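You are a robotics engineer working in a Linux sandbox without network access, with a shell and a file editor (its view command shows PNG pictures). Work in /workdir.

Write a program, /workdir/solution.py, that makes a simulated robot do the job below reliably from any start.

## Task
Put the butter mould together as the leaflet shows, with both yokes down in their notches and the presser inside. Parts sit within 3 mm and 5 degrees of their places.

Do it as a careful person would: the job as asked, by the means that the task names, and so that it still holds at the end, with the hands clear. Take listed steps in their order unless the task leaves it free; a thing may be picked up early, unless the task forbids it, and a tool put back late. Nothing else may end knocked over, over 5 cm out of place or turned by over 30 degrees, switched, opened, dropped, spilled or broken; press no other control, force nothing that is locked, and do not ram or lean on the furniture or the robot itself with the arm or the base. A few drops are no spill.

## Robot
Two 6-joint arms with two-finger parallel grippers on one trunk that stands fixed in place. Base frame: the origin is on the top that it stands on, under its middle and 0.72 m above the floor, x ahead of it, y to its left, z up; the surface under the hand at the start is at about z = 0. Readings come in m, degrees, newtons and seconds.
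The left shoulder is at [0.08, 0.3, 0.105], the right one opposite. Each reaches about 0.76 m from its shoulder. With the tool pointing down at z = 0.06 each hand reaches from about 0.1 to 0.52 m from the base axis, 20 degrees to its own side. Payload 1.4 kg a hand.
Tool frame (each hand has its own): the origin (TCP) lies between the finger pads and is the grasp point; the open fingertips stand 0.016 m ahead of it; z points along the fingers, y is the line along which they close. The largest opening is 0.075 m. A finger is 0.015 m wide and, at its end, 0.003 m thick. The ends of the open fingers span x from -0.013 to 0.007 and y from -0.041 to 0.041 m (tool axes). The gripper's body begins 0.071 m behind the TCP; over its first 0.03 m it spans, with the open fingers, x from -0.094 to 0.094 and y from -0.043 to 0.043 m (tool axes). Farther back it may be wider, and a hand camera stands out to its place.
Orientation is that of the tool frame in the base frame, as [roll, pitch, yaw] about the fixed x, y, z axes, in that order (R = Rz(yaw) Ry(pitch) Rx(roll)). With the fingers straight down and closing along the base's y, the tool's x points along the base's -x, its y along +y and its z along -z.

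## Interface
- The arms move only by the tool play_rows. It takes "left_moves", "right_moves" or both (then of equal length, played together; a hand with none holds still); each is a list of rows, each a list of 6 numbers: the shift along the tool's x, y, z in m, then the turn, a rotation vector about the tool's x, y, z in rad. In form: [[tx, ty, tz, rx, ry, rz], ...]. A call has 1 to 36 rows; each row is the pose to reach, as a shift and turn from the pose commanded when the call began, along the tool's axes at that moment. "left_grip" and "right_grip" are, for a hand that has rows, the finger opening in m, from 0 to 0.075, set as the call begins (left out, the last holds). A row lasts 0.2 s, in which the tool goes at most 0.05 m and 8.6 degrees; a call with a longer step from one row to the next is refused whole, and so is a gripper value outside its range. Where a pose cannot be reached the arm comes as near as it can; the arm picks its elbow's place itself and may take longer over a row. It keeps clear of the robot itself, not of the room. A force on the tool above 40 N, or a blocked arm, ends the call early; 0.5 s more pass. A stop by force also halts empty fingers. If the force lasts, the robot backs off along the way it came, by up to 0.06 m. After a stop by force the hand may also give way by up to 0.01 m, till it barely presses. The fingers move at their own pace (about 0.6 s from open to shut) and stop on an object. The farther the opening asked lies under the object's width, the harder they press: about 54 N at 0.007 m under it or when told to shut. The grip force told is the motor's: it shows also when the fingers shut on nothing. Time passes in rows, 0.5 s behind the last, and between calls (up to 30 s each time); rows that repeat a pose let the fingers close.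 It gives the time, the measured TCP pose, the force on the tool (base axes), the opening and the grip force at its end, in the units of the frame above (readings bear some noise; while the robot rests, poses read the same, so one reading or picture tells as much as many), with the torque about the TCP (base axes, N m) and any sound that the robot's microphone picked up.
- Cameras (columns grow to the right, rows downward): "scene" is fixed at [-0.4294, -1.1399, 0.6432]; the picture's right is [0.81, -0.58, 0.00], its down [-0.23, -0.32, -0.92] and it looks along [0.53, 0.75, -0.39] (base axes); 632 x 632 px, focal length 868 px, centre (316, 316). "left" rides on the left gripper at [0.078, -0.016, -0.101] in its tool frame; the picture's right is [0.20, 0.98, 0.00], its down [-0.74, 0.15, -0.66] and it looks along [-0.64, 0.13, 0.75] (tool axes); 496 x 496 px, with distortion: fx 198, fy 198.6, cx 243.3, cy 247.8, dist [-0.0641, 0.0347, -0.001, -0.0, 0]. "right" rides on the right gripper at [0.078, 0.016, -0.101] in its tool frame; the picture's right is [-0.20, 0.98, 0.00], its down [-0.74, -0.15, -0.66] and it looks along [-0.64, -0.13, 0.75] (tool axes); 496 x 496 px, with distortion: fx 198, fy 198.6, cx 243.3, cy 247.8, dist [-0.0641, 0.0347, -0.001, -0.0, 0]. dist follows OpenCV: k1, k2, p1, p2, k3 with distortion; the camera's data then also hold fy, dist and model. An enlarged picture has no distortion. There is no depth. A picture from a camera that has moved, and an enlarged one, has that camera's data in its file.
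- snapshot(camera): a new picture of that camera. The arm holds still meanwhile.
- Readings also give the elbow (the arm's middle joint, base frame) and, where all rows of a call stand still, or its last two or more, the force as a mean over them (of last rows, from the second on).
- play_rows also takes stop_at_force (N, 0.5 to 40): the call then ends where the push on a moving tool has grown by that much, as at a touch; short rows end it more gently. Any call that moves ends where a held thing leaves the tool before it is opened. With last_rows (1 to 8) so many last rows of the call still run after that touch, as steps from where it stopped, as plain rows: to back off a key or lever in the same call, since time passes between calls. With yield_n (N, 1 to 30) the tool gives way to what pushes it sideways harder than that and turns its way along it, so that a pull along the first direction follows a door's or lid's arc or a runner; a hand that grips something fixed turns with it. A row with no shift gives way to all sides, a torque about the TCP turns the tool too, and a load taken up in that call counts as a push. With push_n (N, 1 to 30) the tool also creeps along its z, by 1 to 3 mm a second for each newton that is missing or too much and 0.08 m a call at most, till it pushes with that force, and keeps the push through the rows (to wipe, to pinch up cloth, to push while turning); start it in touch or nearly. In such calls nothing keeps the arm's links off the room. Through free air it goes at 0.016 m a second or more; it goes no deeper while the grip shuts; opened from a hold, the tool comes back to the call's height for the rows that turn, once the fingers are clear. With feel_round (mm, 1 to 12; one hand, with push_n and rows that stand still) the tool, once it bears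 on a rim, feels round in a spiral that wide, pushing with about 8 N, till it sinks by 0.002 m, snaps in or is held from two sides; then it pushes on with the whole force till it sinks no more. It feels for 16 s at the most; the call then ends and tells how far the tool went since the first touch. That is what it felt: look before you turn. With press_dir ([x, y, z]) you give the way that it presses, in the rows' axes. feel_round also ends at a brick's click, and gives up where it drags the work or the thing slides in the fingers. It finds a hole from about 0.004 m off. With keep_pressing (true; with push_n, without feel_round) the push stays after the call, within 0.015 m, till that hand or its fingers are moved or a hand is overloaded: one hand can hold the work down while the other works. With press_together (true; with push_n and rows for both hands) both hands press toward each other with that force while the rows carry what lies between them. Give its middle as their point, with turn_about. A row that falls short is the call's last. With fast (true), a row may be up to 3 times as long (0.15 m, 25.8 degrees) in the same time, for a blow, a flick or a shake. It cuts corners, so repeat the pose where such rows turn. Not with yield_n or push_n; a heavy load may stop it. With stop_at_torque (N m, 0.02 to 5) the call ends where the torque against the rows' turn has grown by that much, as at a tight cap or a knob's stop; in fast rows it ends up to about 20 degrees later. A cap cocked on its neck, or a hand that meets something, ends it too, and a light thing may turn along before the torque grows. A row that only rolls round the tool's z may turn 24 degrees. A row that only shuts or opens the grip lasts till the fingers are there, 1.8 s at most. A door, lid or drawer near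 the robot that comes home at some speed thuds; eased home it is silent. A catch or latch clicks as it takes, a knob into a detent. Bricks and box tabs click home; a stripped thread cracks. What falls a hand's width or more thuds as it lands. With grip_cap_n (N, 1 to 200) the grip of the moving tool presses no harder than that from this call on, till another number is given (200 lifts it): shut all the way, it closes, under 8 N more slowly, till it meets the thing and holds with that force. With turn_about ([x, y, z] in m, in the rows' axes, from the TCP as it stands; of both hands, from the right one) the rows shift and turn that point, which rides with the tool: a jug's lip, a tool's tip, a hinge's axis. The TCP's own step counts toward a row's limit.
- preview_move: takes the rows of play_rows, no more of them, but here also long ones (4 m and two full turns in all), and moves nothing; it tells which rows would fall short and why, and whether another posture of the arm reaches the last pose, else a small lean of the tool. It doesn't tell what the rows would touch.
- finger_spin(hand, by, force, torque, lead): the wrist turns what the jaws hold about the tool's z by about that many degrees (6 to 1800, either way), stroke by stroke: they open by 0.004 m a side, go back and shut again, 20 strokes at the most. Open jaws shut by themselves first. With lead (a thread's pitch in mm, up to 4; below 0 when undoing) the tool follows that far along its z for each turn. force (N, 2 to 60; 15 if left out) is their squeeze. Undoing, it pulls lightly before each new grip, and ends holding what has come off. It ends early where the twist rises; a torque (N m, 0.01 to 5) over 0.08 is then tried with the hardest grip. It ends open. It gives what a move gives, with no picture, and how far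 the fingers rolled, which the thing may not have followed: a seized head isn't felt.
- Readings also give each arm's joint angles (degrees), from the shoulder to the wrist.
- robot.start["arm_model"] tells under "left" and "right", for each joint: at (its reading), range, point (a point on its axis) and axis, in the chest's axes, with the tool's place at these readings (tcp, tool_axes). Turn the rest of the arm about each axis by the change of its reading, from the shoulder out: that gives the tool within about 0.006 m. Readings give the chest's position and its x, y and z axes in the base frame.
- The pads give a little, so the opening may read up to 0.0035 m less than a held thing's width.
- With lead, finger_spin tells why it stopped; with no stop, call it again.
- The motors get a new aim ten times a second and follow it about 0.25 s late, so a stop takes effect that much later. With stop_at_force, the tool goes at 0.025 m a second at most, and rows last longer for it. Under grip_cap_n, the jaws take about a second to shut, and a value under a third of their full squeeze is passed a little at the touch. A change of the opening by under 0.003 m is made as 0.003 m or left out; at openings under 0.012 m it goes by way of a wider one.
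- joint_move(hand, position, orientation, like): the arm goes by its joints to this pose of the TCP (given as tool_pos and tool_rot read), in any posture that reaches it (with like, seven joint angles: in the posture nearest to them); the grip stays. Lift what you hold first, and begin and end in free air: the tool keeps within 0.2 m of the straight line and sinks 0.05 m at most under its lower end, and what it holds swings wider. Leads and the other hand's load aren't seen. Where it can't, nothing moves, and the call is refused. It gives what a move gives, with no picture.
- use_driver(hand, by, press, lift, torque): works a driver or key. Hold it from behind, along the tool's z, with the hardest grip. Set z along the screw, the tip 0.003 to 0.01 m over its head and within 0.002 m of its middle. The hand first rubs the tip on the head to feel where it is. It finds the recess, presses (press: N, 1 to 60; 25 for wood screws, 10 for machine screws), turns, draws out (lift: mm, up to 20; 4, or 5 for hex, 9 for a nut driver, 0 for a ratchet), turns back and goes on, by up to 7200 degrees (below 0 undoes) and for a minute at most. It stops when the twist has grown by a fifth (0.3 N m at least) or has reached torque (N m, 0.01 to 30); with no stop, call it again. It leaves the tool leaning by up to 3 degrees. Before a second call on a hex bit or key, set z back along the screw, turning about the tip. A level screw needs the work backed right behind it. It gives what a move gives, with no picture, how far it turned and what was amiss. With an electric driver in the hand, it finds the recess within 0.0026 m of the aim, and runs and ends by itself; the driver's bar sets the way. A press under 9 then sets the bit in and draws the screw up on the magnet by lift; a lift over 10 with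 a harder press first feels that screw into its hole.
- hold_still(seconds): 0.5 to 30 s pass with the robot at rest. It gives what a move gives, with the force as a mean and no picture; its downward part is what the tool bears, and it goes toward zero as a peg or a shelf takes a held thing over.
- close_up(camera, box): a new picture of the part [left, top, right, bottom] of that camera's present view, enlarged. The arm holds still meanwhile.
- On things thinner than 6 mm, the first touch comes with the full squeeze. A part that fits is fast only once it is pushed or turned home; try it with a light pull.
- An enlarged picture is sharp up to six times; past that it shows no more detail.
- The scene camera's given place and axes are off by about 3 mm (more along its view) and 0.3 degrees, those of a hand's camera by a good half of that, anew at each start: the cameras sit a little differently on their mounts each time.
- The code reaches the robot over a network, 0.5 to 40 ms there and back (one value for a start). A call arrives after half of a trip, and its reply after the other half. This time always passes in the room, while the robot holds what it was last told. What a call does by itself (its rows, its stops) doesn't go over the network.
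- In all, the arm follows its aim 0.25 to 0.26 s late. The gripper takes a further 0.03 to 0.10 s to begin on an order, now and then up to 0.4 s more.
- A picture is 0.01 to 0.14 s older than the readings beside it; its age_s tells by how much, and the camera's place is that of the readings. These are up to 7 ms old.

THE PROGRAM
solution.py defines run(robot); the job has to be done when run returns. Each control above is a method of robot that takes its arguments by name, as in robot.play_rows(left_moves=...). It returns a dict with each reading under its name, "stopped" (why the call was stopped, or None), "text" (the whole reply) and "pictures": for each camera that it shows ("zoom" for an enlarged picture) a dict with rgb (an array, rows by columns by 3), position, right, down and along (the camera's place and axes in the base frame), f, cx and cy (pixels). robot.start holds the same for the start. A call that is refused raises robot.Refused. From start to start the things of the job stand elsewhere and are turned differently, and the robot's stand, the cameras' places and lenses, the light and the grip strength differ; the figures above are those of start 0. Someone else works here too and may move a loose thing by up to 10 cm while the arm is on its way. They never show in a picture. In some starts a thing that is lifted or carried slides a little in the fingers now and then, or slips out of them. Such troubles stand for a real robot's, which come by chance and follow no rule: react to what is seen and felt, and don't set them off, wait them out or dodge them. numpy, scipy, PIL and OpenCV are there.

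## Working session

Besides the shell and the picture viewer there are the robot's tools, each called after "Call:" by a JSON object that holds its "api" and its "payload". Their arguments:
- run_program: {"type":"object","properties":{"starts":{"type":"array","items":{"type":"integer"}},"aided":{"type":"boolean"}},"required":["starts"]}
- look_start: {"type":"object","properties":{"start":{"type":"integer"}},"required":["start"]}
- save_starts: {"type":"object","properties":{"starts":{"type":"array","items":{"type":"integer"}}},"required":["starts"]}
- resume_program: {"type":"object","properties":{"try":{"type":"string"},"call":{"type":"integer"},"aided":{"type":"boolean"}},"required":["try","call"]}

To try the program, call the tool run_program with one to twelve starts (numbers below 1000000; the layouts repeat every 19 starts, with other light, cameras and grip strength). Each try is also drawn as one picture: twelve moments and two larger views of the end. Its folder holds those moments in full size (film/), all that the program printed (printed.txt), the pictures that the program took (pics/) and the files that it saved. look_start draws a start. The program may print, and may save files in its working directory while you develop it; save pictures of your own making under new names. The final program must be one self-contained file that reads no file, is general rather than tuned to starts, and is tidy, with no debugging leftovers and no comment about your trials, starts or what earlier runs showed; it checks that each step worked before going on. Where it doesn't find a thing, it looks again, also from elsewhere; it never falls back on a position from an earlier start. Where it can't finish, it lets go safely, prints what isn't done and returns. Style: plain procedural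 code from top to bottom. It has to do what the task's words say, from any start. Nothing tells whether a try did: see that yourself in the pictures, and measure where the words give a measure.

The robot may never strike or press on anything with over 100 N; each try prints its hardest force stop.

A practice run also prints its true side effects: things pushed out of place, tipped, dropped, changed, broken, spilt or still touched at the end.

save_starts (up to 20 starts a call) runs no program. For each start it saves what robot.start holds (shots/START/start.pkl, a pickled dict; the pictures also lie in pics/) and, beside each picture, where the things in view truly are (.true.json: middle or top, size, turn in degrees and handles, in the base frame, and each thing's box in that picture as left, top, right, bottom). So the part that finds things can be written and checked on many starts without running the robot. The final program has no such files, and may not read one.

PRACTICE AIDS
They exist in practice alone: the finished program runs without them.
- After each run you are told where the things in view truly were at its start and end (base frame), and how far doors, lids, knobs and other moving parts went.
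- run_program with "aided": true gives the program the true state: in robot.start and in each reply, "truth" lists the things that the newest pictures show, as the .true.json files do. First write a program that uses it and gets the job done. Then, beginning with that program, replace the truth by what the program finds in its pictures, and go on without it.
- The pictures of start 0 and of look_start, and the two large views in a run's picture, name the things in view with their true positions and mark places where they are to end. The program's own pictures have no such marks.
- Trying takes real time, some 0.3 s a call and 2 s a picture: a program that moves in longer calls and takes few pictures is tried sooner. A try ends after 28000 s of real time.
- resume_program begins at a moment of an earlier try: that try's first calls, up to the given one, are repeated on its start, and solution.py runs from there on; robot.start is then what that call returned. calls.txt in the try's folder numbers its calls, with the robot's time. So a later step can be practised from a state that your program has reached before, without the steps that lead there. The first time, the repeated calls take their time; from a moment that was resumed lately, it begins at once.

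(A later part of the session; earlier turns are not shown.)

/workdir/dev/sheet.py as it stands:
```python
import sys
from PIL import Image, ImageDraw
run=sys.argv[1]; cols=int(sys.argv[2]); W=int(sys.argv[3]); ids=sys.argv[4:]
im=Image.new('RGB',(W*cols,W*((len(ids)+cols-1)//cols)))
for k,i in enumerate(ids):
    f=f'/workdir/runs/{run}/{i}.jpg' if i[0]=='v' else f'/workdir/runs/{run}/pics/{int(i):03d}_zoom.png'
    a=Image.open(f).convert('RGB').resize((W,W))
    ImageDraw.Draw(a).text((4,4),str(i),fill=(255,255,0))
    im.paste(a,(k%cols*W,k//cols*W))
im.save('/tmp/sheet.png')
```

Call:
{"api": "run_program", "payload": {"starts": [5001,5002,5003,5004,5005,5006,5007,5008,5009,5010,5011,5012]}}

```text
start 5001: the program ran to its end; ended at 476 s after 261 calls; force stops 0; side effects: none; picture: runs/053_start5001/film.png
truly, at the start (base frame, m): carved mould base middle [0.34, -0.151, 0.011], turned -122.0 degrees; mould side middle [0.295, 0.068, 0.046], turned 0.0 degrees; mould end middle [0.275, -0.384, 0.046], turned -90.0 degrees; mould yoke middle [0.274, 0.156, 0.019], turned 98.0 degrees; mould side middle [0.295, 0.012, 0.046], turned 0.0 degrees; mould end middle [0.275, -0.436, 0.046], turned -90.0 degrees; mould yoke middle [0.265, 0.275, 0.019], turned 53.0 degrees; butter presser middle [0.431, -0.403, 0.05], turned 112.0 degrees; leaflet middle [0.62, -0.19, 0.133], turned -94.0 degrees; cream crock middle [0.635, 0.3, 0.075], turned -90.0 degrees; butter crock middle [0.645, -0.66, 0.045], turned -90.0 degrees
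truly, at the end (base frame, m): carved mould base middle [0.338, -0.152, 0.011], turned -123.0 degrees; mould side middle [0.368, -0.171, 0.05], turned -123.0 degrees; mould end middle [0.305, -0.202, 0.05], turned -123.0 degrees; mould yoke middle [0.381, -0.086, 0.076], turned 57.0 degrees; mould side middle [0.308, -0.132, 0.05], turned 57.0 degrees; mould end middle [0.371, -0.101, 0.05], turned -123.0 degrees; mould yoke middle [0.296, -0.217, 0.076], turned -123.0 degrees; butter presser middle [0.338, -0.152, 0.072], turned 58.0 degrees
The mould is put together.

start 5002: the program ran to its end; ended at 529 s after 295 calls; force stops 0; side effects: none; picture: runs/053_start5002/film.png
truly, at the start (base frame, m): carved mould base middle [0.236, 0.029, 0.011], turned 15.0 degrees; mould side middle [0.345, 0.268, 0.046], turned 0.0 degrees; mould end middle [0.325, -0.184, 0.046], turned -90.0 degrees; mould yoke middle [0.213, 0.345, 0.019], turned 89.0 degrees; mould side middle [0.345, 0.212, 0.046], turned 0.0 degrees; mould end middle [0.325, -0.236, 0.046], turned -90.0 degrees; mould yoke middle [0.444, -0.033, 0.019], turned -179.0 degrees; butter presser middle [0.237, -0.408, 0.05], turned 47.0 degrees; leaflet middle [0.615, 0.016, 0.133], turned -97.0 degrees; butter crock middle [0.695, -0.46, 0.045], turned -90.0 degrees; cream crock middle [0.685, 0.5, 0.075], turned -90.0 degrees
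truly, at the end (base frame, m): carved mould base middle [0.236, 0.032, 0.011], turned 15.0 degrees; mould side middle [0.226, 0.066, 0.05], turned 15.0 degrees; mould end middle [0.294, 0.047, 0.05], turned 15.0 degrees; mould yoke middle [0.311, 0.052, 0.076], turned -165.0 degrees; mould side middle [0.245, -0.003, 0.05], turned -165.0 degrees; mould end middle [0.178, 0.016, 0.05], turned 15.0 degrees; mould yoke middle [0.16, 0.012, 0.076], turned -165.0 degrees; butter presser middle [0.237, 0.031, 0.072], turned -165.0 degrees
The mould is put together.

start 5003: the program ran to its end; ended at 544 s after 297 calls; force stops 0; side effects: none; picture: runs/053_start5003/film.png
truly, at the start (base frame, m): carved mould base middle [0.396, -0.184, 0.011], turned -129.0 degrees; mould side middle [0.345, 0.068, 0.046], turned 0.0 degrees; mould end middle [0.325, -0.384, 0.046], turned -90.0 degrees; mould yoke middle [0.47, 0.238, 0.019], turned 111.0 degrees; mould side middle [0.345, 0.012, 0.046], turned 0.0 degrees; mould end middle [0.325, -0.436, 0.046], turned -90.0 degrees; mould yoke middle [0.346, 0.124, 0.019], turned 95.0 degrees; butter presser middle [0.349, -0.586, 0.05], turned 72.0 degrees; leaflet middle [0.648, -0.266, 0.133], turned -85.0 degrees; cream crock middle [0.685, 0.3, 0.075], turned -90.0 degrees
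truly, at the end (base frame, m): carved mould base middle [0.394, -0.186, 0.011], turned -129.0 degrees; mould side middle [0.421, -0.209, 0.05], turned -129.0 degrees; mould end middle [0.431, -0.139, 0.05], turned -129.0 degrees; mould yoke middle [0.344, -0.247, 0.076], turned -129.0 degrees; mould side middle [0.365, -0.163, 0.05], turned 51.0 degrees; mould end middle [0.356, -0.232, 0.05], turned -129.0 degrees; mould yoke middle [0.442, -0.125, 0.076], turned 51.0 degrees; butter presser middle [0.392, -0.185, 0.072], turned 51.0 degrees
The mould is put together.

start 5004: the program ran to its end; ended at 477 s after 256 calls; force stops 0; side effects: none; picture: runs/053_start5004/film.png
truly, at the start (base frame, m): carved mould base middle [0.25, -0.216, 0.011], turned 164.0 degrees; mould side middle [0.295, 0.018, 0.046], turned 0.0 degrees; mould end middle [0.275, -0.434, 0.046], turned -90.0 degrees; mould yoke middle [0.346, 0.202, 0.019], turned -80.0 degrees; mould side middle [0.295, -0.038, 0.046], turned 0.0 degrees; mould end middle [0.275, -0.486, 0.046], turned -90.0 degrees; mould yoke middle [0.392, -0.097, 0.019], turned 74.0 degrees; butter presser middle [0.329, -0.575, 0.05], turned -160.0 degrees; cream crock middle [0.635, 0.25, 0.075], turned -90.0 degrees; leaflet middle [0.571, -0.348, 0.133], turned -88.0 degrees
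truly, at the end (base frame, m): carved mould base middle [0.254, -0.218, 0.011], turned 164.0 degrees; mould side middle [0.244, -0.253, 0.05], turned 164.0 degrees; mould end middle [0.195, -0.202, 0.05], turned -16.0 degrees; mould yoke middle [0.178, -0.197, 0.076], turned 164.0 degrees; mould side middle [0.263, -0.184, 0.05], turned -16.0 degrees; mould end middle [0.311, -0.235, 0.05], turned -16.0 degrees; mould yoke middle [0.328, -0.239, 0.076], turned 164.0 degrees; butter presser middle [0.252, -0.219, 0.072], turned -16.0 degrees
The mould is put together.

start 5005: the program ran to its end; ended at 574 s after 304 calls; force stops 0; side effects: none; picture: runs/053_start5005/film.png
truly, at the start (base frame, m): carved mould base middle [0.319, -0.154, 0.011], turned 117.0 degrees; mould side middle [0.345, 0.118, 0.046], turned 0.0 degrees; mould end middle [0.325, -0.334, 0.046], turned -90.0 degrees; mould yoke middle [0.148, 0.163, 0.019], turned -57.0 degrees; mould side middle [0.345, 0.062, 0.046], turned 0.0 degrees; mould end middle [0.325, -0.386, 0.046], turned -90.0 degrees; mould yoke middle [0.443, 0.243, 0.019], turned -61.0 degrees; butter presser middle [0.326, -0.543, 0.05], turned 92.0 degrees; cream crock middle [0.685, 0.35, 0.075], turned -90.0 degrees; leaflet middle [0.658, -0.111, 0.133], turned -100.0 degrees; butter crock middle [0.695, -0.61, 0.045], turned -90.0 degrees
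truly, at the end (base frame, m): carved mould base middle [0.318, -0.15, 0.011], turned 116.0 degrees; mould side middle [0.285, -0.167, 0.05], turned 116.0 degrees; mould end middle [0.291, -0.096, 0.05], turned -64.0 degrees; mould yoke middle [0.283, -0.08, 0.076], turned -64.0 degrees; mould side middle [0.35, -0.135, 0.05], turned -64.0 degrees; mould end middle [0.344, -0.204, 0.05], turned -64.0 degrees; mould yoke middle [0.352, -0.22, 0.076], turned 116.0 degrees; butter presser middle [0.316, -0.15, 0.072], turned 116.0 degrees
The mould is put together.

start 5006: the program ran to its end; ended at 472 s after 245 calls; force stops 0; side effects: none; picture: runs/053_start5006/film.png
truly, at the start (base frame, m): carved mould base middle [0.231, -0.067, 0.011], turned -161.0 degrees; mould side middle [0.345, 0.168, 0.046], turned 0.0 degrees; mould end middle [0.325, -0.284, 0.046], turned -90.0 degrees; mould yoke middle [0.337, 0.252, 0.019], turned -76.0 degrees; mould side middle [0.345, 0.112, 0.046], turned 0.0 degrees; mould end middle [0.325, -0.336, 0.046], turned -90.0 degrees; mould yoke middle [0.309, 0.331, 0.019], turned 131.0 degrees; butter presser middle [0.437, -0.157, 0.05], turned 92.0 degrees; cream crock middle [0.685, 0.4, 0.075], turned -90.0 degrees; leaflet middle [0.637, 0.01, 0.133], turned -77.0 degrees; butter crock middle [0.695, -0.56, 0.045], turned -90.0 degrees
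truly, at the end (base frame, m): carved mould base middle [0.23, -0.068, 0.011], turned -163.0 degrees; mould side middle [0.219, -0.034, 0.05], turned 17.0 degrees; mould end middle [0.287, -0.051, 0.05], turned 17.0 degrees; mould yoke middle [0.156, -0.092, 0.076], turned -163.0 degrees; mould side middle [0.24, -0.103, 0.05], turned -163.0 degrees; mould end middle [0.173, -0.087, 0.05], turned 17.0 degrees; mould yoke middle [0.304, -0.046, 0.076], turned 17.0 degrees; butter presser middle [0.229, -0.07, 0.072], turned -163.0 degrees
The mould is put together.

start 5007: the program ran to its end; ended at 449 s after 236 calls; force stops 0; side effects: none; picture: runs/053_start5007/film.png
truly, at the start (base frame, m): carved mould base middle [0.35, -0.279, 0.011], turned -55.0 degrees; mould side middle [0.295, 0.018, 0.046], turned 0.0 degrees; mould end middle [0.275, -0.434, 0.046], turned -90.0 degrees; mould yoke middle [0.392, 0.077, 0.019], turned -76.0 degrees; mould side middle [0.295, -0.038, 0.046], turned 0.0 degrees; mould end middle [0.275, -0.486, 0.046], turned -90.0 degrees; mould yoke middle [0.227, 0.156, 0.019], turned -179.0 degrees; butter presser middle [0.349, -0.623, 0.05], turned 8.0 degrees; leaflet middle [0.576, -0.373, 0.133], turned -90.0 degrees; cream crock middle [0.635, 0.25, 0.075], turned -90.0 degrees
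truly, at the end (base frame, m): carved mould base middle [0.348, -0.284, 0.011], turned -55.0 degrees; mould side middle [0.318, -0.304, 0.05], turned 125.0 degrees; mould end middle [0.382, -0.333, 0.05], turned -55.0 degrees; mould yoke middle [0.392, -0.348, 0.076], turned -55.0 degrees; mould side middle [0.377, -0.263, 0.05], turned -55.0 degrees; mould end middle [0.314, -0.235, 0.05], turned -55.0 degrees; mould yoke middle [0.304, -0.22, 0.076], turned 125.0 degrees; butter presser middle [0.347, -0.284, 0.072], turned 125.0 degrees
The mould is put together.

start 5008: the program ran to its end; ended at 547 s after 301 calls; force stops 0; side effects: none; picture: runs/053_start5008/film.png
truly, at the start (base frame, m): carved mould base middle [0.429, -0.135, 0.011], turned 175.0 degrees; mould side middle [0.345, 0.168, 0.046], turned 0.0 degrees; mould end middle [0.325, -0.284, 0.046], turned -90.0 degrees; mould yoke middle [0.359, 0.266, 0.019], turned 176.0 degrees; mould side middle [0.345, 0.112, 0.046], turned 0.0 degrees; mould end middle [0.325, -0.336, 0.046], turned -90.0 degrees; mould yoke middle [0.21, -0.036, 0.019], turned 84.0 degrees; butter presser middle [0.243, -0.546, 0.05], turned -10.0 degrees; cream crock middle [0.685, 0.4, 0.075], turned -90.0 degrees; leaflet middle [0.678, -0.115, 0.133], turned -93.0 degrees; butter crock middle [0.695, -0.56, 0.045], turned -90.0 degrees
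truly, at the end (base frame, m): carved mould base middle [0.431, -0.135, 0.011], turned 174.0 degrees; mould side middle [0.427, -0.171, 0.05], turned 174.0 degrees; mould end middle [0.491, -0.141, 0.05], turned -6.0 degrees; mould yoke middle [0.508, -0.143, 0.076], turned -6.0 degrees; mould side middle [0.434, -0.099, 0.05], turned -6.0 degrees; mould end middle [0.371, -0.129, 0.05], turned -6.0 degrees; mould yoke middle [0.353, -0.127, 0.076], turned 174.0 degrees; butter presser middle [0.429, -0.136, 0.072], turned 174.0 degrees
The mould is put together.

start 5009: the program ran to its end; ended at 727 s after 390 calls; force stops 0; side effects: none; picture: runs/053_start5009/film.png
truly, at the start (base frame, m): carved mould base middle [0.386, -0.007, 0.011], turned -29.0 degrees; mould side middle [0.345, 0.268, 0.046], turned 0.0 degrees; mould end middle [0.325, -0.184, 0.046], turned -90.0 degrees; mould yoke middle [0.138, 0.438, 0.019], turned 82.0 degrees; mould side middle [0.345, 0.212, 0.046], turned 0.0 degrees; mould end middle [0.325, -0.236, 0.046], turned -90.0 degrees; mould yoke middle [0.326, 0.374, 0.019], turned -25.0 degrees; butter presser middle [0.303, -0.376, 0.05], turned 55.0 degrees; butter crock middle [0.695, -0.46, 0.045], turned -90.0 degrees; cream crock middle [0.685, 0.5, 0.075], turned -90.0 degrees; leaflet middle [0.675, 0.05, 0.133], turned -95.0 degrees
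truly, at the end (base frame, m): carved mould base middle [0.384, -0.007, 0.011], turned -29.0 degrees; mould side middle [0.401, 0.025, 0.05], turned -29.0 degrees; mould end middle [0.331, 0.023, 0.05], turned -29.0 degrees; mould yoke middle [0.315, 0.031, 0.076], turned 151.0 degrees; mould side middle [0.365, -0.038, 0.05], turned 151.0 degrees; mould end middle [0.436, -0.036, 0.05], turned 151.0 degrees; mould yoke middle [0.451, -0.045, 0.076], turned -29.0 degrees; butter presser middle [0.382, -0.007, 0.072], turned 151.0 degrees
Setback: yoke 1 has left the fingers
The mould is put together.

start 5010: the program ran to its end; ended at 2204 s after 611 calls; force stops 0; side effects: none; picture: runs/053_start5010/film.png
truly, at the start (base frame, m): carved mould base middle [0.317, 0.002, 0.011], turned 126.0 degrees; mould side middle [0.345, 0.268, 0.046], turned 0.0 degrees; mould end middle [0.325, -0.184, 0.046], turned -90.0 degrees; mould yoke middle [0.408, 0.413, 0.019], turned 63.0 degrees; mould side middle [0.345, 0.212, 0.046], turned 0.0 degrees; mould end middle [0.325, -0.236, 0.046], turned -90.0 degrees; mould yoke middle [0.247, 0.159, 0.019], turned 77.0 degrees; butter presser middle [0.389, -0.37, 0.05], turned -35.0 degrees; leaflet middle [0.652, -0.102, 0.133], turned -79.0 degrees; butter crock middle [0.695, -0.46, 0.045], turned -90.0 degrees; cream crock middle [0.685, 0.5, 0.075], turned -90.0 degrees
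truly, at the end (base frame, m): carved mould base middle [0.317, 0.002, 0.011], turned 126.0 degrees; mould side middle [0.345, 0.268, 0.046], turned 0.0 degrees; mould end middle [0.325, -0.184, 0.046], turned -90.0 degrees; mould yoke middle [0.408, 0.413, 0.019], turned 63.0 degrees; mould side middle [0.344, 0.025, 0.055], turned -54.0 degrees; mould end middle [0.325, -0.236, 0.046], turned -90.0 degrees; mould yoke middle [0.247, 0.159, 0.019], turned 77.0 degrees; butter presser middle [0.389, -0.37, 0.05], turned -35.0 degrees
Setback: side 2 has left the fingers
Setback: side 2 is not found
Setback: side 2 is not found
Setback: side 2 is not found
Setback: side 2 is not found
Setback: side 2 is not found
Setback: side 2 is not found
Setback: side 2 is not found
Setback: side 2 is not found
Setback: side 2 is not found
Setback: side 2 is not found
Setback: side 2 is not found
Not done: side 1, side 2, end 1, end 2, yoke 1, yoke 2, presser

start 5011: the program ran to its end; ended at 507 s after 276 calls; force stops 0; side effects: none; picture: runs/053_start5011/film.png
truly, at the start (base frame, m): carved mould base middle [0.27, -0.248, 0.011], turned -62.0 degrees; mould side middle [0.295, 0.018, 0.046], turned 0.0 degrees; mould end middle [0.275, -0.434, 0.046], turned -90.0 degrees; mould yoke middle [0.464, -0.013, 0.019], turned 41.0 degrees; mould side middle [0.295, -0.038, 0.046], turned 0.0 degrees; mould end middle [0.275, -0.486, 0.046], turned -90.0 degrees; mould yoke middle [0.24, 0.162, 0.019], turned -2.0 degrees; butter presser middle [0.286, -0.626, 0.05], turned 40.0 degrees; leaflet middle [0.576, -0.383, 0.133], turned -90.0 degrees; cream crock middle [0.635, 0.25, 0.075], turned -90.0 degrees
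truly, at the end (base frame, m): carved mould base middle [0.272, -0.251, 0.011], turned -63.0 degrees; mould side middle [0.24, -0.267, 0.05], turned 117.0 degrees; mould end middle [0.245, -0.197, 0.05], turned -63.0 degrees; mould yoke middle [0.237, -0.181, 0.076], turned -63.0 degrees; mould side middle [0.304, -0.235, 0.05], turned -63.0 degrees; mould end middle [0.299, -0.304, 0.05], turned -63.0 degrees; mould yoke middle [0.307, -0.321, 0.076], turned -63.0 degrees; butter presser middle [0.271, -0.25, 0.072], turned 117.0 degrees
The mould is put together.

start 5012: the program ran to its end; ended at 495 s after 263 calls; force stops 0; side effects: none; picture: runs/053_start5012/film.png
truly, at the start (base frame, m): carved mould base middle [0.28, -0.092, 0.011], turned 18.0 degrees; mould side middle [0.295, 0.118, 0.046], turned 0.0 degrees; mould end middle [0.275, -0.334, 0.046], turned -90.0 degrees; mould yoke middle [0.358, 0.193, 0.019], turned -100.0 degrees; mould side middle [0.295, 0.062, 0.046], turned 0.0 degrees; mould end middle [0.275, -0.386, 0.046], turned -90.0 degrees; mould yoke middle [0.164, 0.209, 0.019], turned 3.0 degrees; butter presser middle [0.192, -0.525, 0.05], turned -127.0 degrees; leaflet middle [0.589, -0.188, 0.133], turned -97.0 degrees; cream crock middle [0.635, 0.35, 0.075], turned -90.0 degrees; butter crock middle [0.645, -0.61, 0.045], turned -90.0 degrees
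truly, at the end (base frame, m): carved mould base middle [0.282, -0.089, 0.011], turned 17.0 degrees; mould side middle [0.272, -0.054, 0.05], turned 16.0 degrees; mould end middle [0.34, -0.072, 0.05], turned 17.0 degrees; mould yoke middle [0.207, -0.111, 0.076], turned -163.0 degrees; mould side middle [0.292, -0.123, 0.05], turned -164.0 degrees; mould end middle [0.224, -0.106, 0.05], turned 17.0 degrees; mould yoke middle [0.357, -0.067, 0.076], turned -164.0 degrees; butter presser middle [0.281, -0.09, 0.072], turned 16.0 degrees
The mould is put together.
```

```bash
cd /workdir; sed -n 26,56p runs/053_start5010/calls.txt | tr '\n' ';'; ls runs/053_start5010/pics | grep png | sed -n 4,30p | tr '\n' ' '; python dev/sheet.py 053_start5010 3 420 $(ls runs/053_start5010/pics | grep zoom.png | sed -n 12,20p | cut -c1-3 | sed 's/^0*//')
```

```text
26 62.3 s play_rows;27 63.9 s play_rows;28 66.0 s play_rows;29 66.0 s close_up;30 68.9 s play_rows;31 72.9 s play_rows;32 77.2 s play_rows;33 77.2 s close_up;34 80.5 s play_rows;35 80.5 s close_up;36 80.8 s close_up;37 83.3 s play_rows;38 84.6 s play_rows;39 85.9 s play_rows;40 87.3 s play_rows;41 89.3 s play_rows;42 90.0 s joint_move;43 90.7 s joint_move;44 91.8 s play_rows;45 93.6 s play_rows;46 100.2 s play_rows;47 105.8 s play_rows;48 105.8 s close_up;49 117.0 s play_rows;50 117.0 s close_up;51 125.9 s play_rows;52 125.9 s close_up;53 134.3 s play_rows;54 138.9 s play_rows;55 138.9 s close_up;56 148.2 s play_rows;006_zoom.png 009_zoom.png 011_zoom.png 014_zoom.png 018_zoom.png 020_zoom.png 023_zoom.png 027_zoom.png 030_zoom.png 036_zoom.png 042_zoom.png 044_zoom.png 045_zoom.png 061_zoom.png 064_zoom.png 067_zoom.png 071_zoom.png 075_zoom.png 078_zoom.png 080_zoom.png 084_zoom.png 087_zoom.png 089_zoom.png 093_zoom.png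 096_zoom.png 098_zoom.png 101_zoom.png 
```

View /tmp/sheet.png

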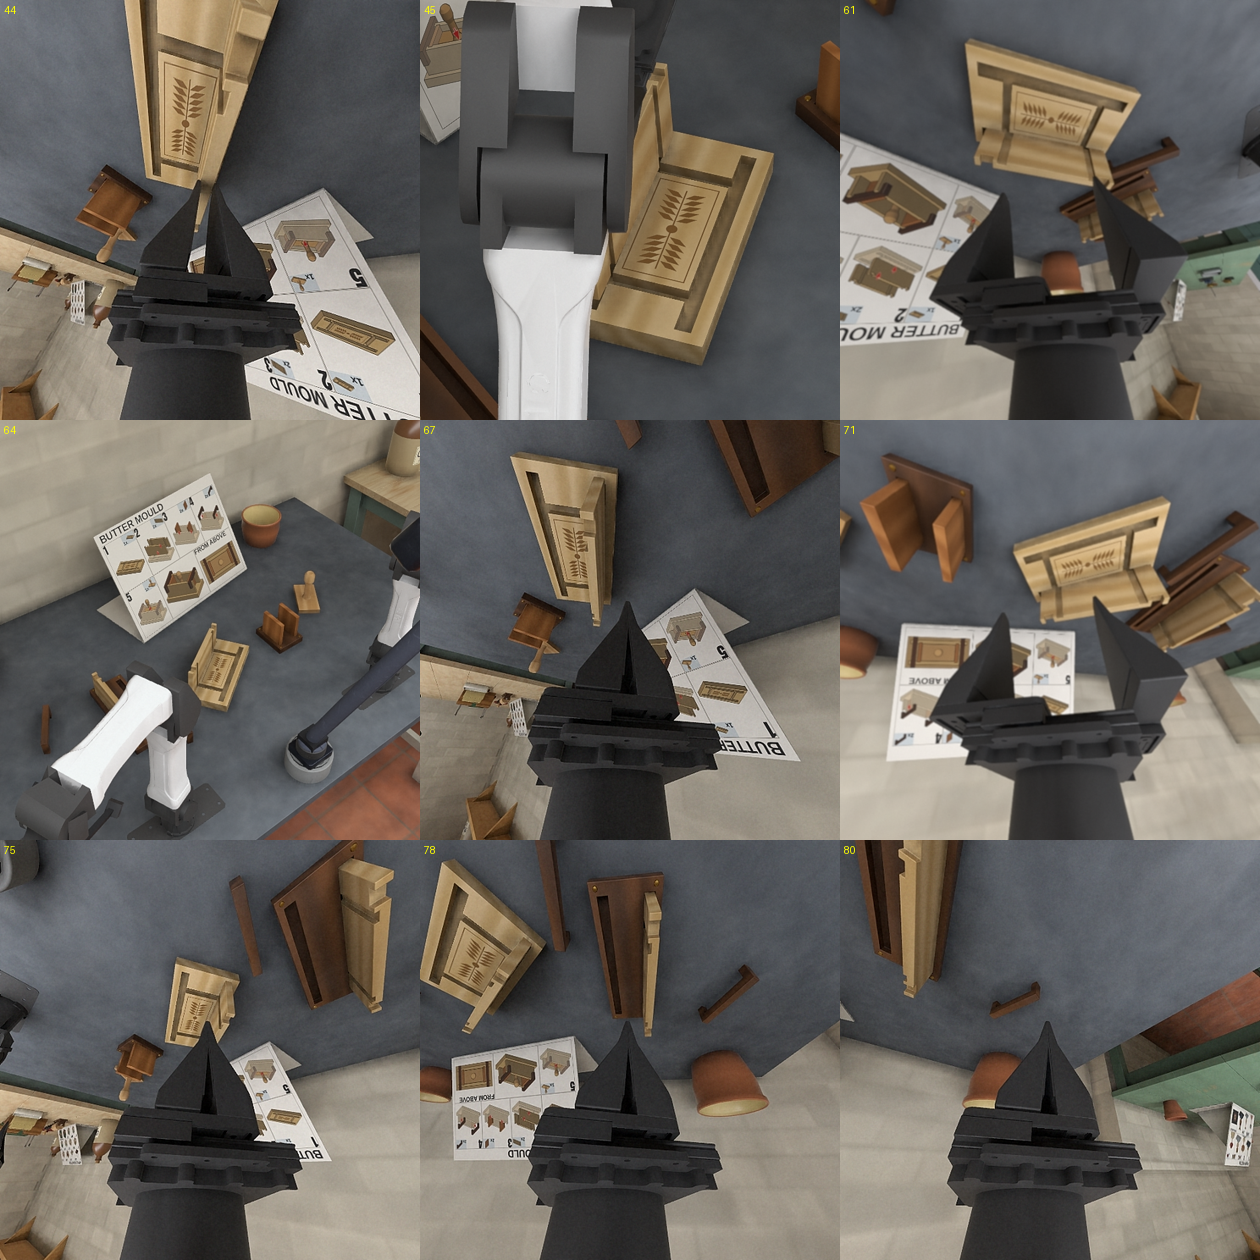

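```bash
cd /workdir; grep -n "^def " src/b_vision.py | tr '\n' ' '; sed -n '/^def relief/,$p' src/b_vision.py
```

```text
13:def spread(x, y, z, about_x, about_y, about_z, frame=np.eye(4)): 21:def lying_spread(pose, shift, yaw): 28:def held_spread(name, pose, shift): 37:def new_belief(arms): 50:def widen(belief, key, cov): 54:def fade(belief, key, kept, cov): 61:def put(belief, name, pose, cov, on=None): 67:def corrected(belief, change): 76:def standing(belief): 82:def true_tool(belief, arm, q): 86:def motor_joints(belief, arm, tool): 93:def camera_pose(picture): 100:def as_tones(logs): 104:def make_view(belief, camera, picture, arms): 134:def from_world(belief, view): 142:def project(view, points): 146:def pixel_rays(view, pixels): 150:def paint(mask, view, points): 155:def lookup(layer, pixels): 162:def in_camera(belief, view): 172:def cast(poses, up, rays): 199:def edge_points(pose, shape): 206:def visible_edges(belief, view, names): 236:def edge_geometry(view, pose, shape, index): 246:def linearise(belief, view, edges): 269:def profiles(view, edges, pixels, normals, reach): 285:def ridges(gradient): 289:def rough_change(belief, view, edges, rows, unknowns, rng): 320:def nearest_ridges(view, edges, pixels, normals, reach): 331:def share_found(found, axes): 337:def match(prior, view, names, rng, guess=0): 380:def group_of(belief, name): 385:def tally(seen, names): 391:def loosened(belief, names): 400:def slips(name, pose): 410:def best_slip(belief, view, name, seen, rng, guess): 424:def best_match(state, view, names): 444:def update(state, view): 487:def outline_pairs(group, rest, face, margin): 505:def explained(belief, view, but=()): 515:def likely_poses(belief, view, group, rest): 546:def tone_share(belief, view, name, box): 557:def fringe_share(belief, view, names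): 564:def search_upright(state, view, name): 585:def forget(belief, name): 591:def relief_cells(points): 595:def relief(belief): 606:def rested(shape, poses, heights): 614:def misfit(tones, expected): 621:def add_backdrop(belief, view): 644:def cover(shape, poses, view, count=400): 657:def tumbled_poses(shape, view, heights, near, rng): 685:def surfaced(belief, name): 694:def matched_at(belief, view, name, pose, rng): 713:def search_tumbled(state, view, name): def relief_cells(points):
    return (points[..., :2] + [0, 0.85]) / (2 * MM)


def relief(belief):
    """A map of how high the known things stand over the bench."""
    heights = np.zeros((850, 330), np.float32)
    for name, pose in standing(belief).items():
        for box in shape_of(name)["boxes"] if name != "leaflet" else ():
            points = moved(pose, corners(box))
            outline = cv2.convexHull(relief_cells(points).round().astype(np.int32))
            heights = np.maximum(heights, cv2.fillConvexPoly(heights * 0, outline, points[:, 2].max()))
    return cv2.erode(heights, np.ones((3, 3)))


def rested(shape, poses, heights):
    """Poses raised or lowered to touch what is under them. They may sink as deep as the slot of a rack."""
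    points = moved(poses, shape["faces"][0, :200])
    sunk = (lookup(heights, relief_cells(points)) - points[..., 2]).max(1)
    poses[:, 2, 3] += np.maximum(np.clip(0, sunk - 11 * MM, sunk + MM), -moved(poses, shape["skin"])[..., 2].min(1))
    return poses


def misfit(tones, expected):
    """How far tones are from the expected ones, less what a sheen explains: that makes wood brighter and paler."""
    error = tones - expected
    sheen = (error @ np.float32([0.2, -0.8])).clip(0, 0.18)
    return ((error[..., 0] - sheen) / 0.35) ** 2 + ((error[..., 1] + sheen) / 0.17) ** 2


def add_backdrop(belief, view):
    """Note for each pixel of a view how badly the known things explain it, and at what depth and spot they put it."""
    view["world"] = from_world(belief, view)
    camera = inv(view["world"])
    rays = pixel_rays(view, np.indices(view["open"].shape)[::-1].reshape(2, -1).T)
    depth, expected = cast(*in_camera(belief, view), rays)
    tones = view["tones"].reshape(-1, 2)
    bench = np.isinf(depth)
    expected[bench, 0] = tones[bench, 0]
    depth[bench] = -camera[2, 3] / (rays[bench] @ camera[2, :3]).clip(None, -0.01)
    spots = moved(camera, rays * depth[:, None])
    shown = view["open"].ravel() & (expected[:, 1] != SHAPES["leaflet"]["tone"][2]) & within(WORKSPACE, spots)
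    # Between the sides the wood lies in shadow, and between the ends too it tells nothing.
    if belief["on"].get("side 1") == belief["on"].get("side 2") == "base":
        hollow = within(HOLLOW, moved(inv(belief["pose"]["base"]), spots))
        expected[hollow] = np.c_[np.minimum(expected, tones)[hollow, 0], expected[hollow, 1] + 0.15]
        if belief["on"].get("end 1") == belief["on"].get("end 2") == "base":
            shown &= ~hollow
    layers = np.c_[tones, misfit(tones, expected).clip(0, 4), depth * shown]
    view["spots"] = spots.reshape(*view["open"].shape, 3)
    view["backdrop"] = np.float32(layers.reshape(*view["open"].shape, 4))


def cover(shape, poses, view, count=400):
    """How much better a part at each of these poses explains a view than its backdrop does."""
    top, upright, red = shape["tone"]
    points, normals = shape["faces"][:, :count]
    bright = upright + (top - upright) * (poses[:, 2, :3] @ normals.T).clip(0)
    poses = np.float32(view["world"] @ poses)
    points, normals = moved(poses, points), normals @ poses[:, :3, :3].swapaxes(1, 2)
    facing = (-(normals * points).sum(2) / norm(points, axis=2)).clip(0)
    seen = cv2.remap(view["backdrop"], np.float32(project(view, points)), None, cv2.INTER_NEAREST)
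    gain = seen[..., 2] - misfit(seen[..., :2], np.dstack([bright, np.full_like(bright, red)])).clip(0, 6)
    return (gain * facing * (points[..., 2] < seen[..., 3] + 5 * MM)).mean(1)


def tumbled_poses(shape, view, heights, near, rng):
    """The poses near a spot, lying or leaning anyhow, in which a part best covers what a view leaves unexplained."""
    top, upright, red = shape["tone"]
    _, _, unexplained, depth = view["backdrop"].transpose(2, 0, 1)
    likely = (unexplained - misfit(view["tones"], [(top + upright) / 2, red]) > 1.5) & (depth > 0)
    likely &= norm((view["spots"] - near)[..., :2], axis=2) < 0.3
    spots = view["spots"][cv2.erode(likely.astype(np.uint8), np.ones((3, 3))) > 0]
    if len(spots) < 60:
        return []
    count, children = 6000, 30
    askew = pose_of(np.c_[np.zeros((count, 3)), rng.normal(size=(count, 3)) * 14 * DEG])
    askew[:, :3, :3] @= rng.choice(Rotation.create_group("O").as_matrix(), count)
    poses = spin(2, rng.uniform(0, 2 * np.pi, count)) @ askew
    poses[:, :2, 3] = rng.choice(spots, count)[:, :2] + rng.normal(size=(count, 2)) * 12 * MM
    poses = rested(shape, poses @ inv(shape["middle"]), heights)
    poses = poses[np.argsort(-cover(shape, poses, view, 120))[:40]]
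    for scatter in (14, 12, 10, 8, 6, 5, 4, 3, 2, 2):
        size = len(poses) * children, 6
        steps = rng.normal(size=size) * (rng.random(size) < 0.6) * scatter * ([MM] * 3 + [DEG] * 3)
        steps[::children] = 0
        poses = np.repeat(poses, children, 0) @ shape["middle"] @ pose_of(steps) @ inv(shape["middle"])
        score = cover(shape, rested(shape, poses, heights), view)
        best = score.reshape(-1, children).argmax(1) + np.arange(0, len(poses), children)
        best = best[np.argsort(-score[best])[:len(best) * 7 // 8]]
        poses = poses[best]
    return list(poses[score[best] > 0.25][:5])


def surfaced(belief, name):
    """The belief with a part that it puts into the bench brought up, along the line on which it is least sure."""
    pose = belief["pose"][name]
    sunk = max(-bottom_of(name, pose), 0)
    slope = np.r_[pose[2, :3], np.cross(shape_of(name)["middle"][:3, 3], pose[2, :3])]
    gain = belief["cov"][:, SLOT[name]] @ slope
    return corrected(belief, gain * sunk / (gain[SLOT[name]] @ slope))


def matched_at(belief, view, name, pose, rng):
    """The belief with a part matched to a view from about this pose, the edges in view and the share of them found."""
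    middle = shape_of(name)["middle"]
    for _ in range(2):
        trial = copy.deepcopy(belief)
        put(trial, name, pose, spread(7, 7, 7, 7, 7, 7, middle))
        trial, seen = match(trial, view, [name], rng)
        trial = surfaced(trial, name)
        pose = trial["pose"][name]
    resting = squared(name, pose)
    if norm(twist_of(inv(resting @ middle) @ pose @ middle) / ([8 * MM] * 3 + [9 * DEG] * 3)) < 1:
        square = copy.deepcopy(belief)
        put(square, name, resting, lying_spread(resting, 8, 4))
        square, again = match(square, view, [name], rng)
        if again[name][1] > seen[name][1] - 0.06:
            return square, *again[name]
    return trial, *seen[name]


def search_tumbled(state, view, name):
    """Seek a part, however it lies, and take it into the belief if it is there.

    Where something only resembles it, that is noted as the place to look at next.
    """
    shape, rng = shape_of(name), state["rng"]
    belief = copy.deepcopy(state["belief"])
    forget(belief, name)
    add_backdrop(belief, view)
    poses = tumbled_poses(shape, view, relief(belief), state["near"][name], rng)
    best, best_worth = None, 0.17
    for pose in poses + [alike for pose in poses for alike in look_alikes(name, pose)]:
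        trial, count, share = matched_at(belief, view, name, pose, rng)
        shown, covered = count / len(shape["points"]), cover(shape, trial["pose"][name][None], view)[0]
        worth = shown * (share - 0.65) + 0.2 * covered
        if share > 0.8 and shown > 0.25 and covered > 0.3 and worth > best_worth:
            best, best_worth = trial, worth
    if best is None:
        if poses:
            state["hint"][name] = (poses[0] @ shape["middle"])[:3, 3]
        return False
    state["belief"] = best
    return True
```

```bash
cd /workdir; ls; ls dev; wc -l src/*.py; cmp solution.py dev/solution_053.py && echo same
```

```text
__pycache__
dev
pics
runs
shots
solution.py
src
start0
R.pkl
__pycache__
a.png
arm_err.py
b.png
build.sh
counter
crop.py
debug.py
dim_base.png
dim_end.png
dim_pres.png
dim_side.png
dim_yoke.png
dims.py
dropkinds
ed.py
err.pkl
f0.png
f1.png
f10.png
f11.png
f12.png
f13.png
f14.png
f15.png
f16.png
f17.png
f18.png
f2.png
f3.png
f4.png
f5.png
f6.png
f7.png
f8.png
f9.png
kin0.py
l0.png
l13.png
l2.png
l7.png
lg.sh
lib.py
m.py
m0.png
m1.png
m2.png
measure.py
mont.py
overlay.py
reach.py
rect.py
resume_from
rule.pkl
sheet.py
solution_033.py
solution_036.py
solution_043.py
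solution_053.py
src_v1
src_v10
src_v11
src_v2
src_v3
src_v4
src_v5
src_v6
src_v7
src_v8
src_v9
t1.py
t2.py
t_a.py
t_c.py
t_cache.py
t_err.py
t_face.py
t_find.py
t_g.py
t_hit.py
t_leaf.py
t_lie.py
t_lock.py
t_lock2.py
t_lock3.py
t_loop.py
t_own.py
t_plan.py
t_post.py
t_prof.py
t_push.py
t_r.py
t_reg.py
t_replay.py
t_res.py
t_route.py
t_rule.py
t_seek.py
t_slack.py
t_slide.py
t_tone2.py
t_tumble.py
t_tumble2.py
t_turn.py
t_turn2.py
t_turn3.py
t_upd.py
t_x.py
t_yreach.py
tones.py
tr.sh
tumble.py
unused.py
vis0.py
x_deep.py
x_dropdata.py
x_drops.py
x_dropstop.py
x_endtest.py
x_miss.py
x_nudge.py
x_probe.py
x_recover.py
x_resume.py
x_survey.py
x_yoke2.py
x_yoke3.py
x_yoketest.py
yokeways
yokeways.old
   317 src/a_geom.py
   735 src/b_vision.py
   187 src/c_motion.py
   401 src/d_plan.py
   112 src/e_job.py
   404 src/f_steps.py
  2156 total
same
```

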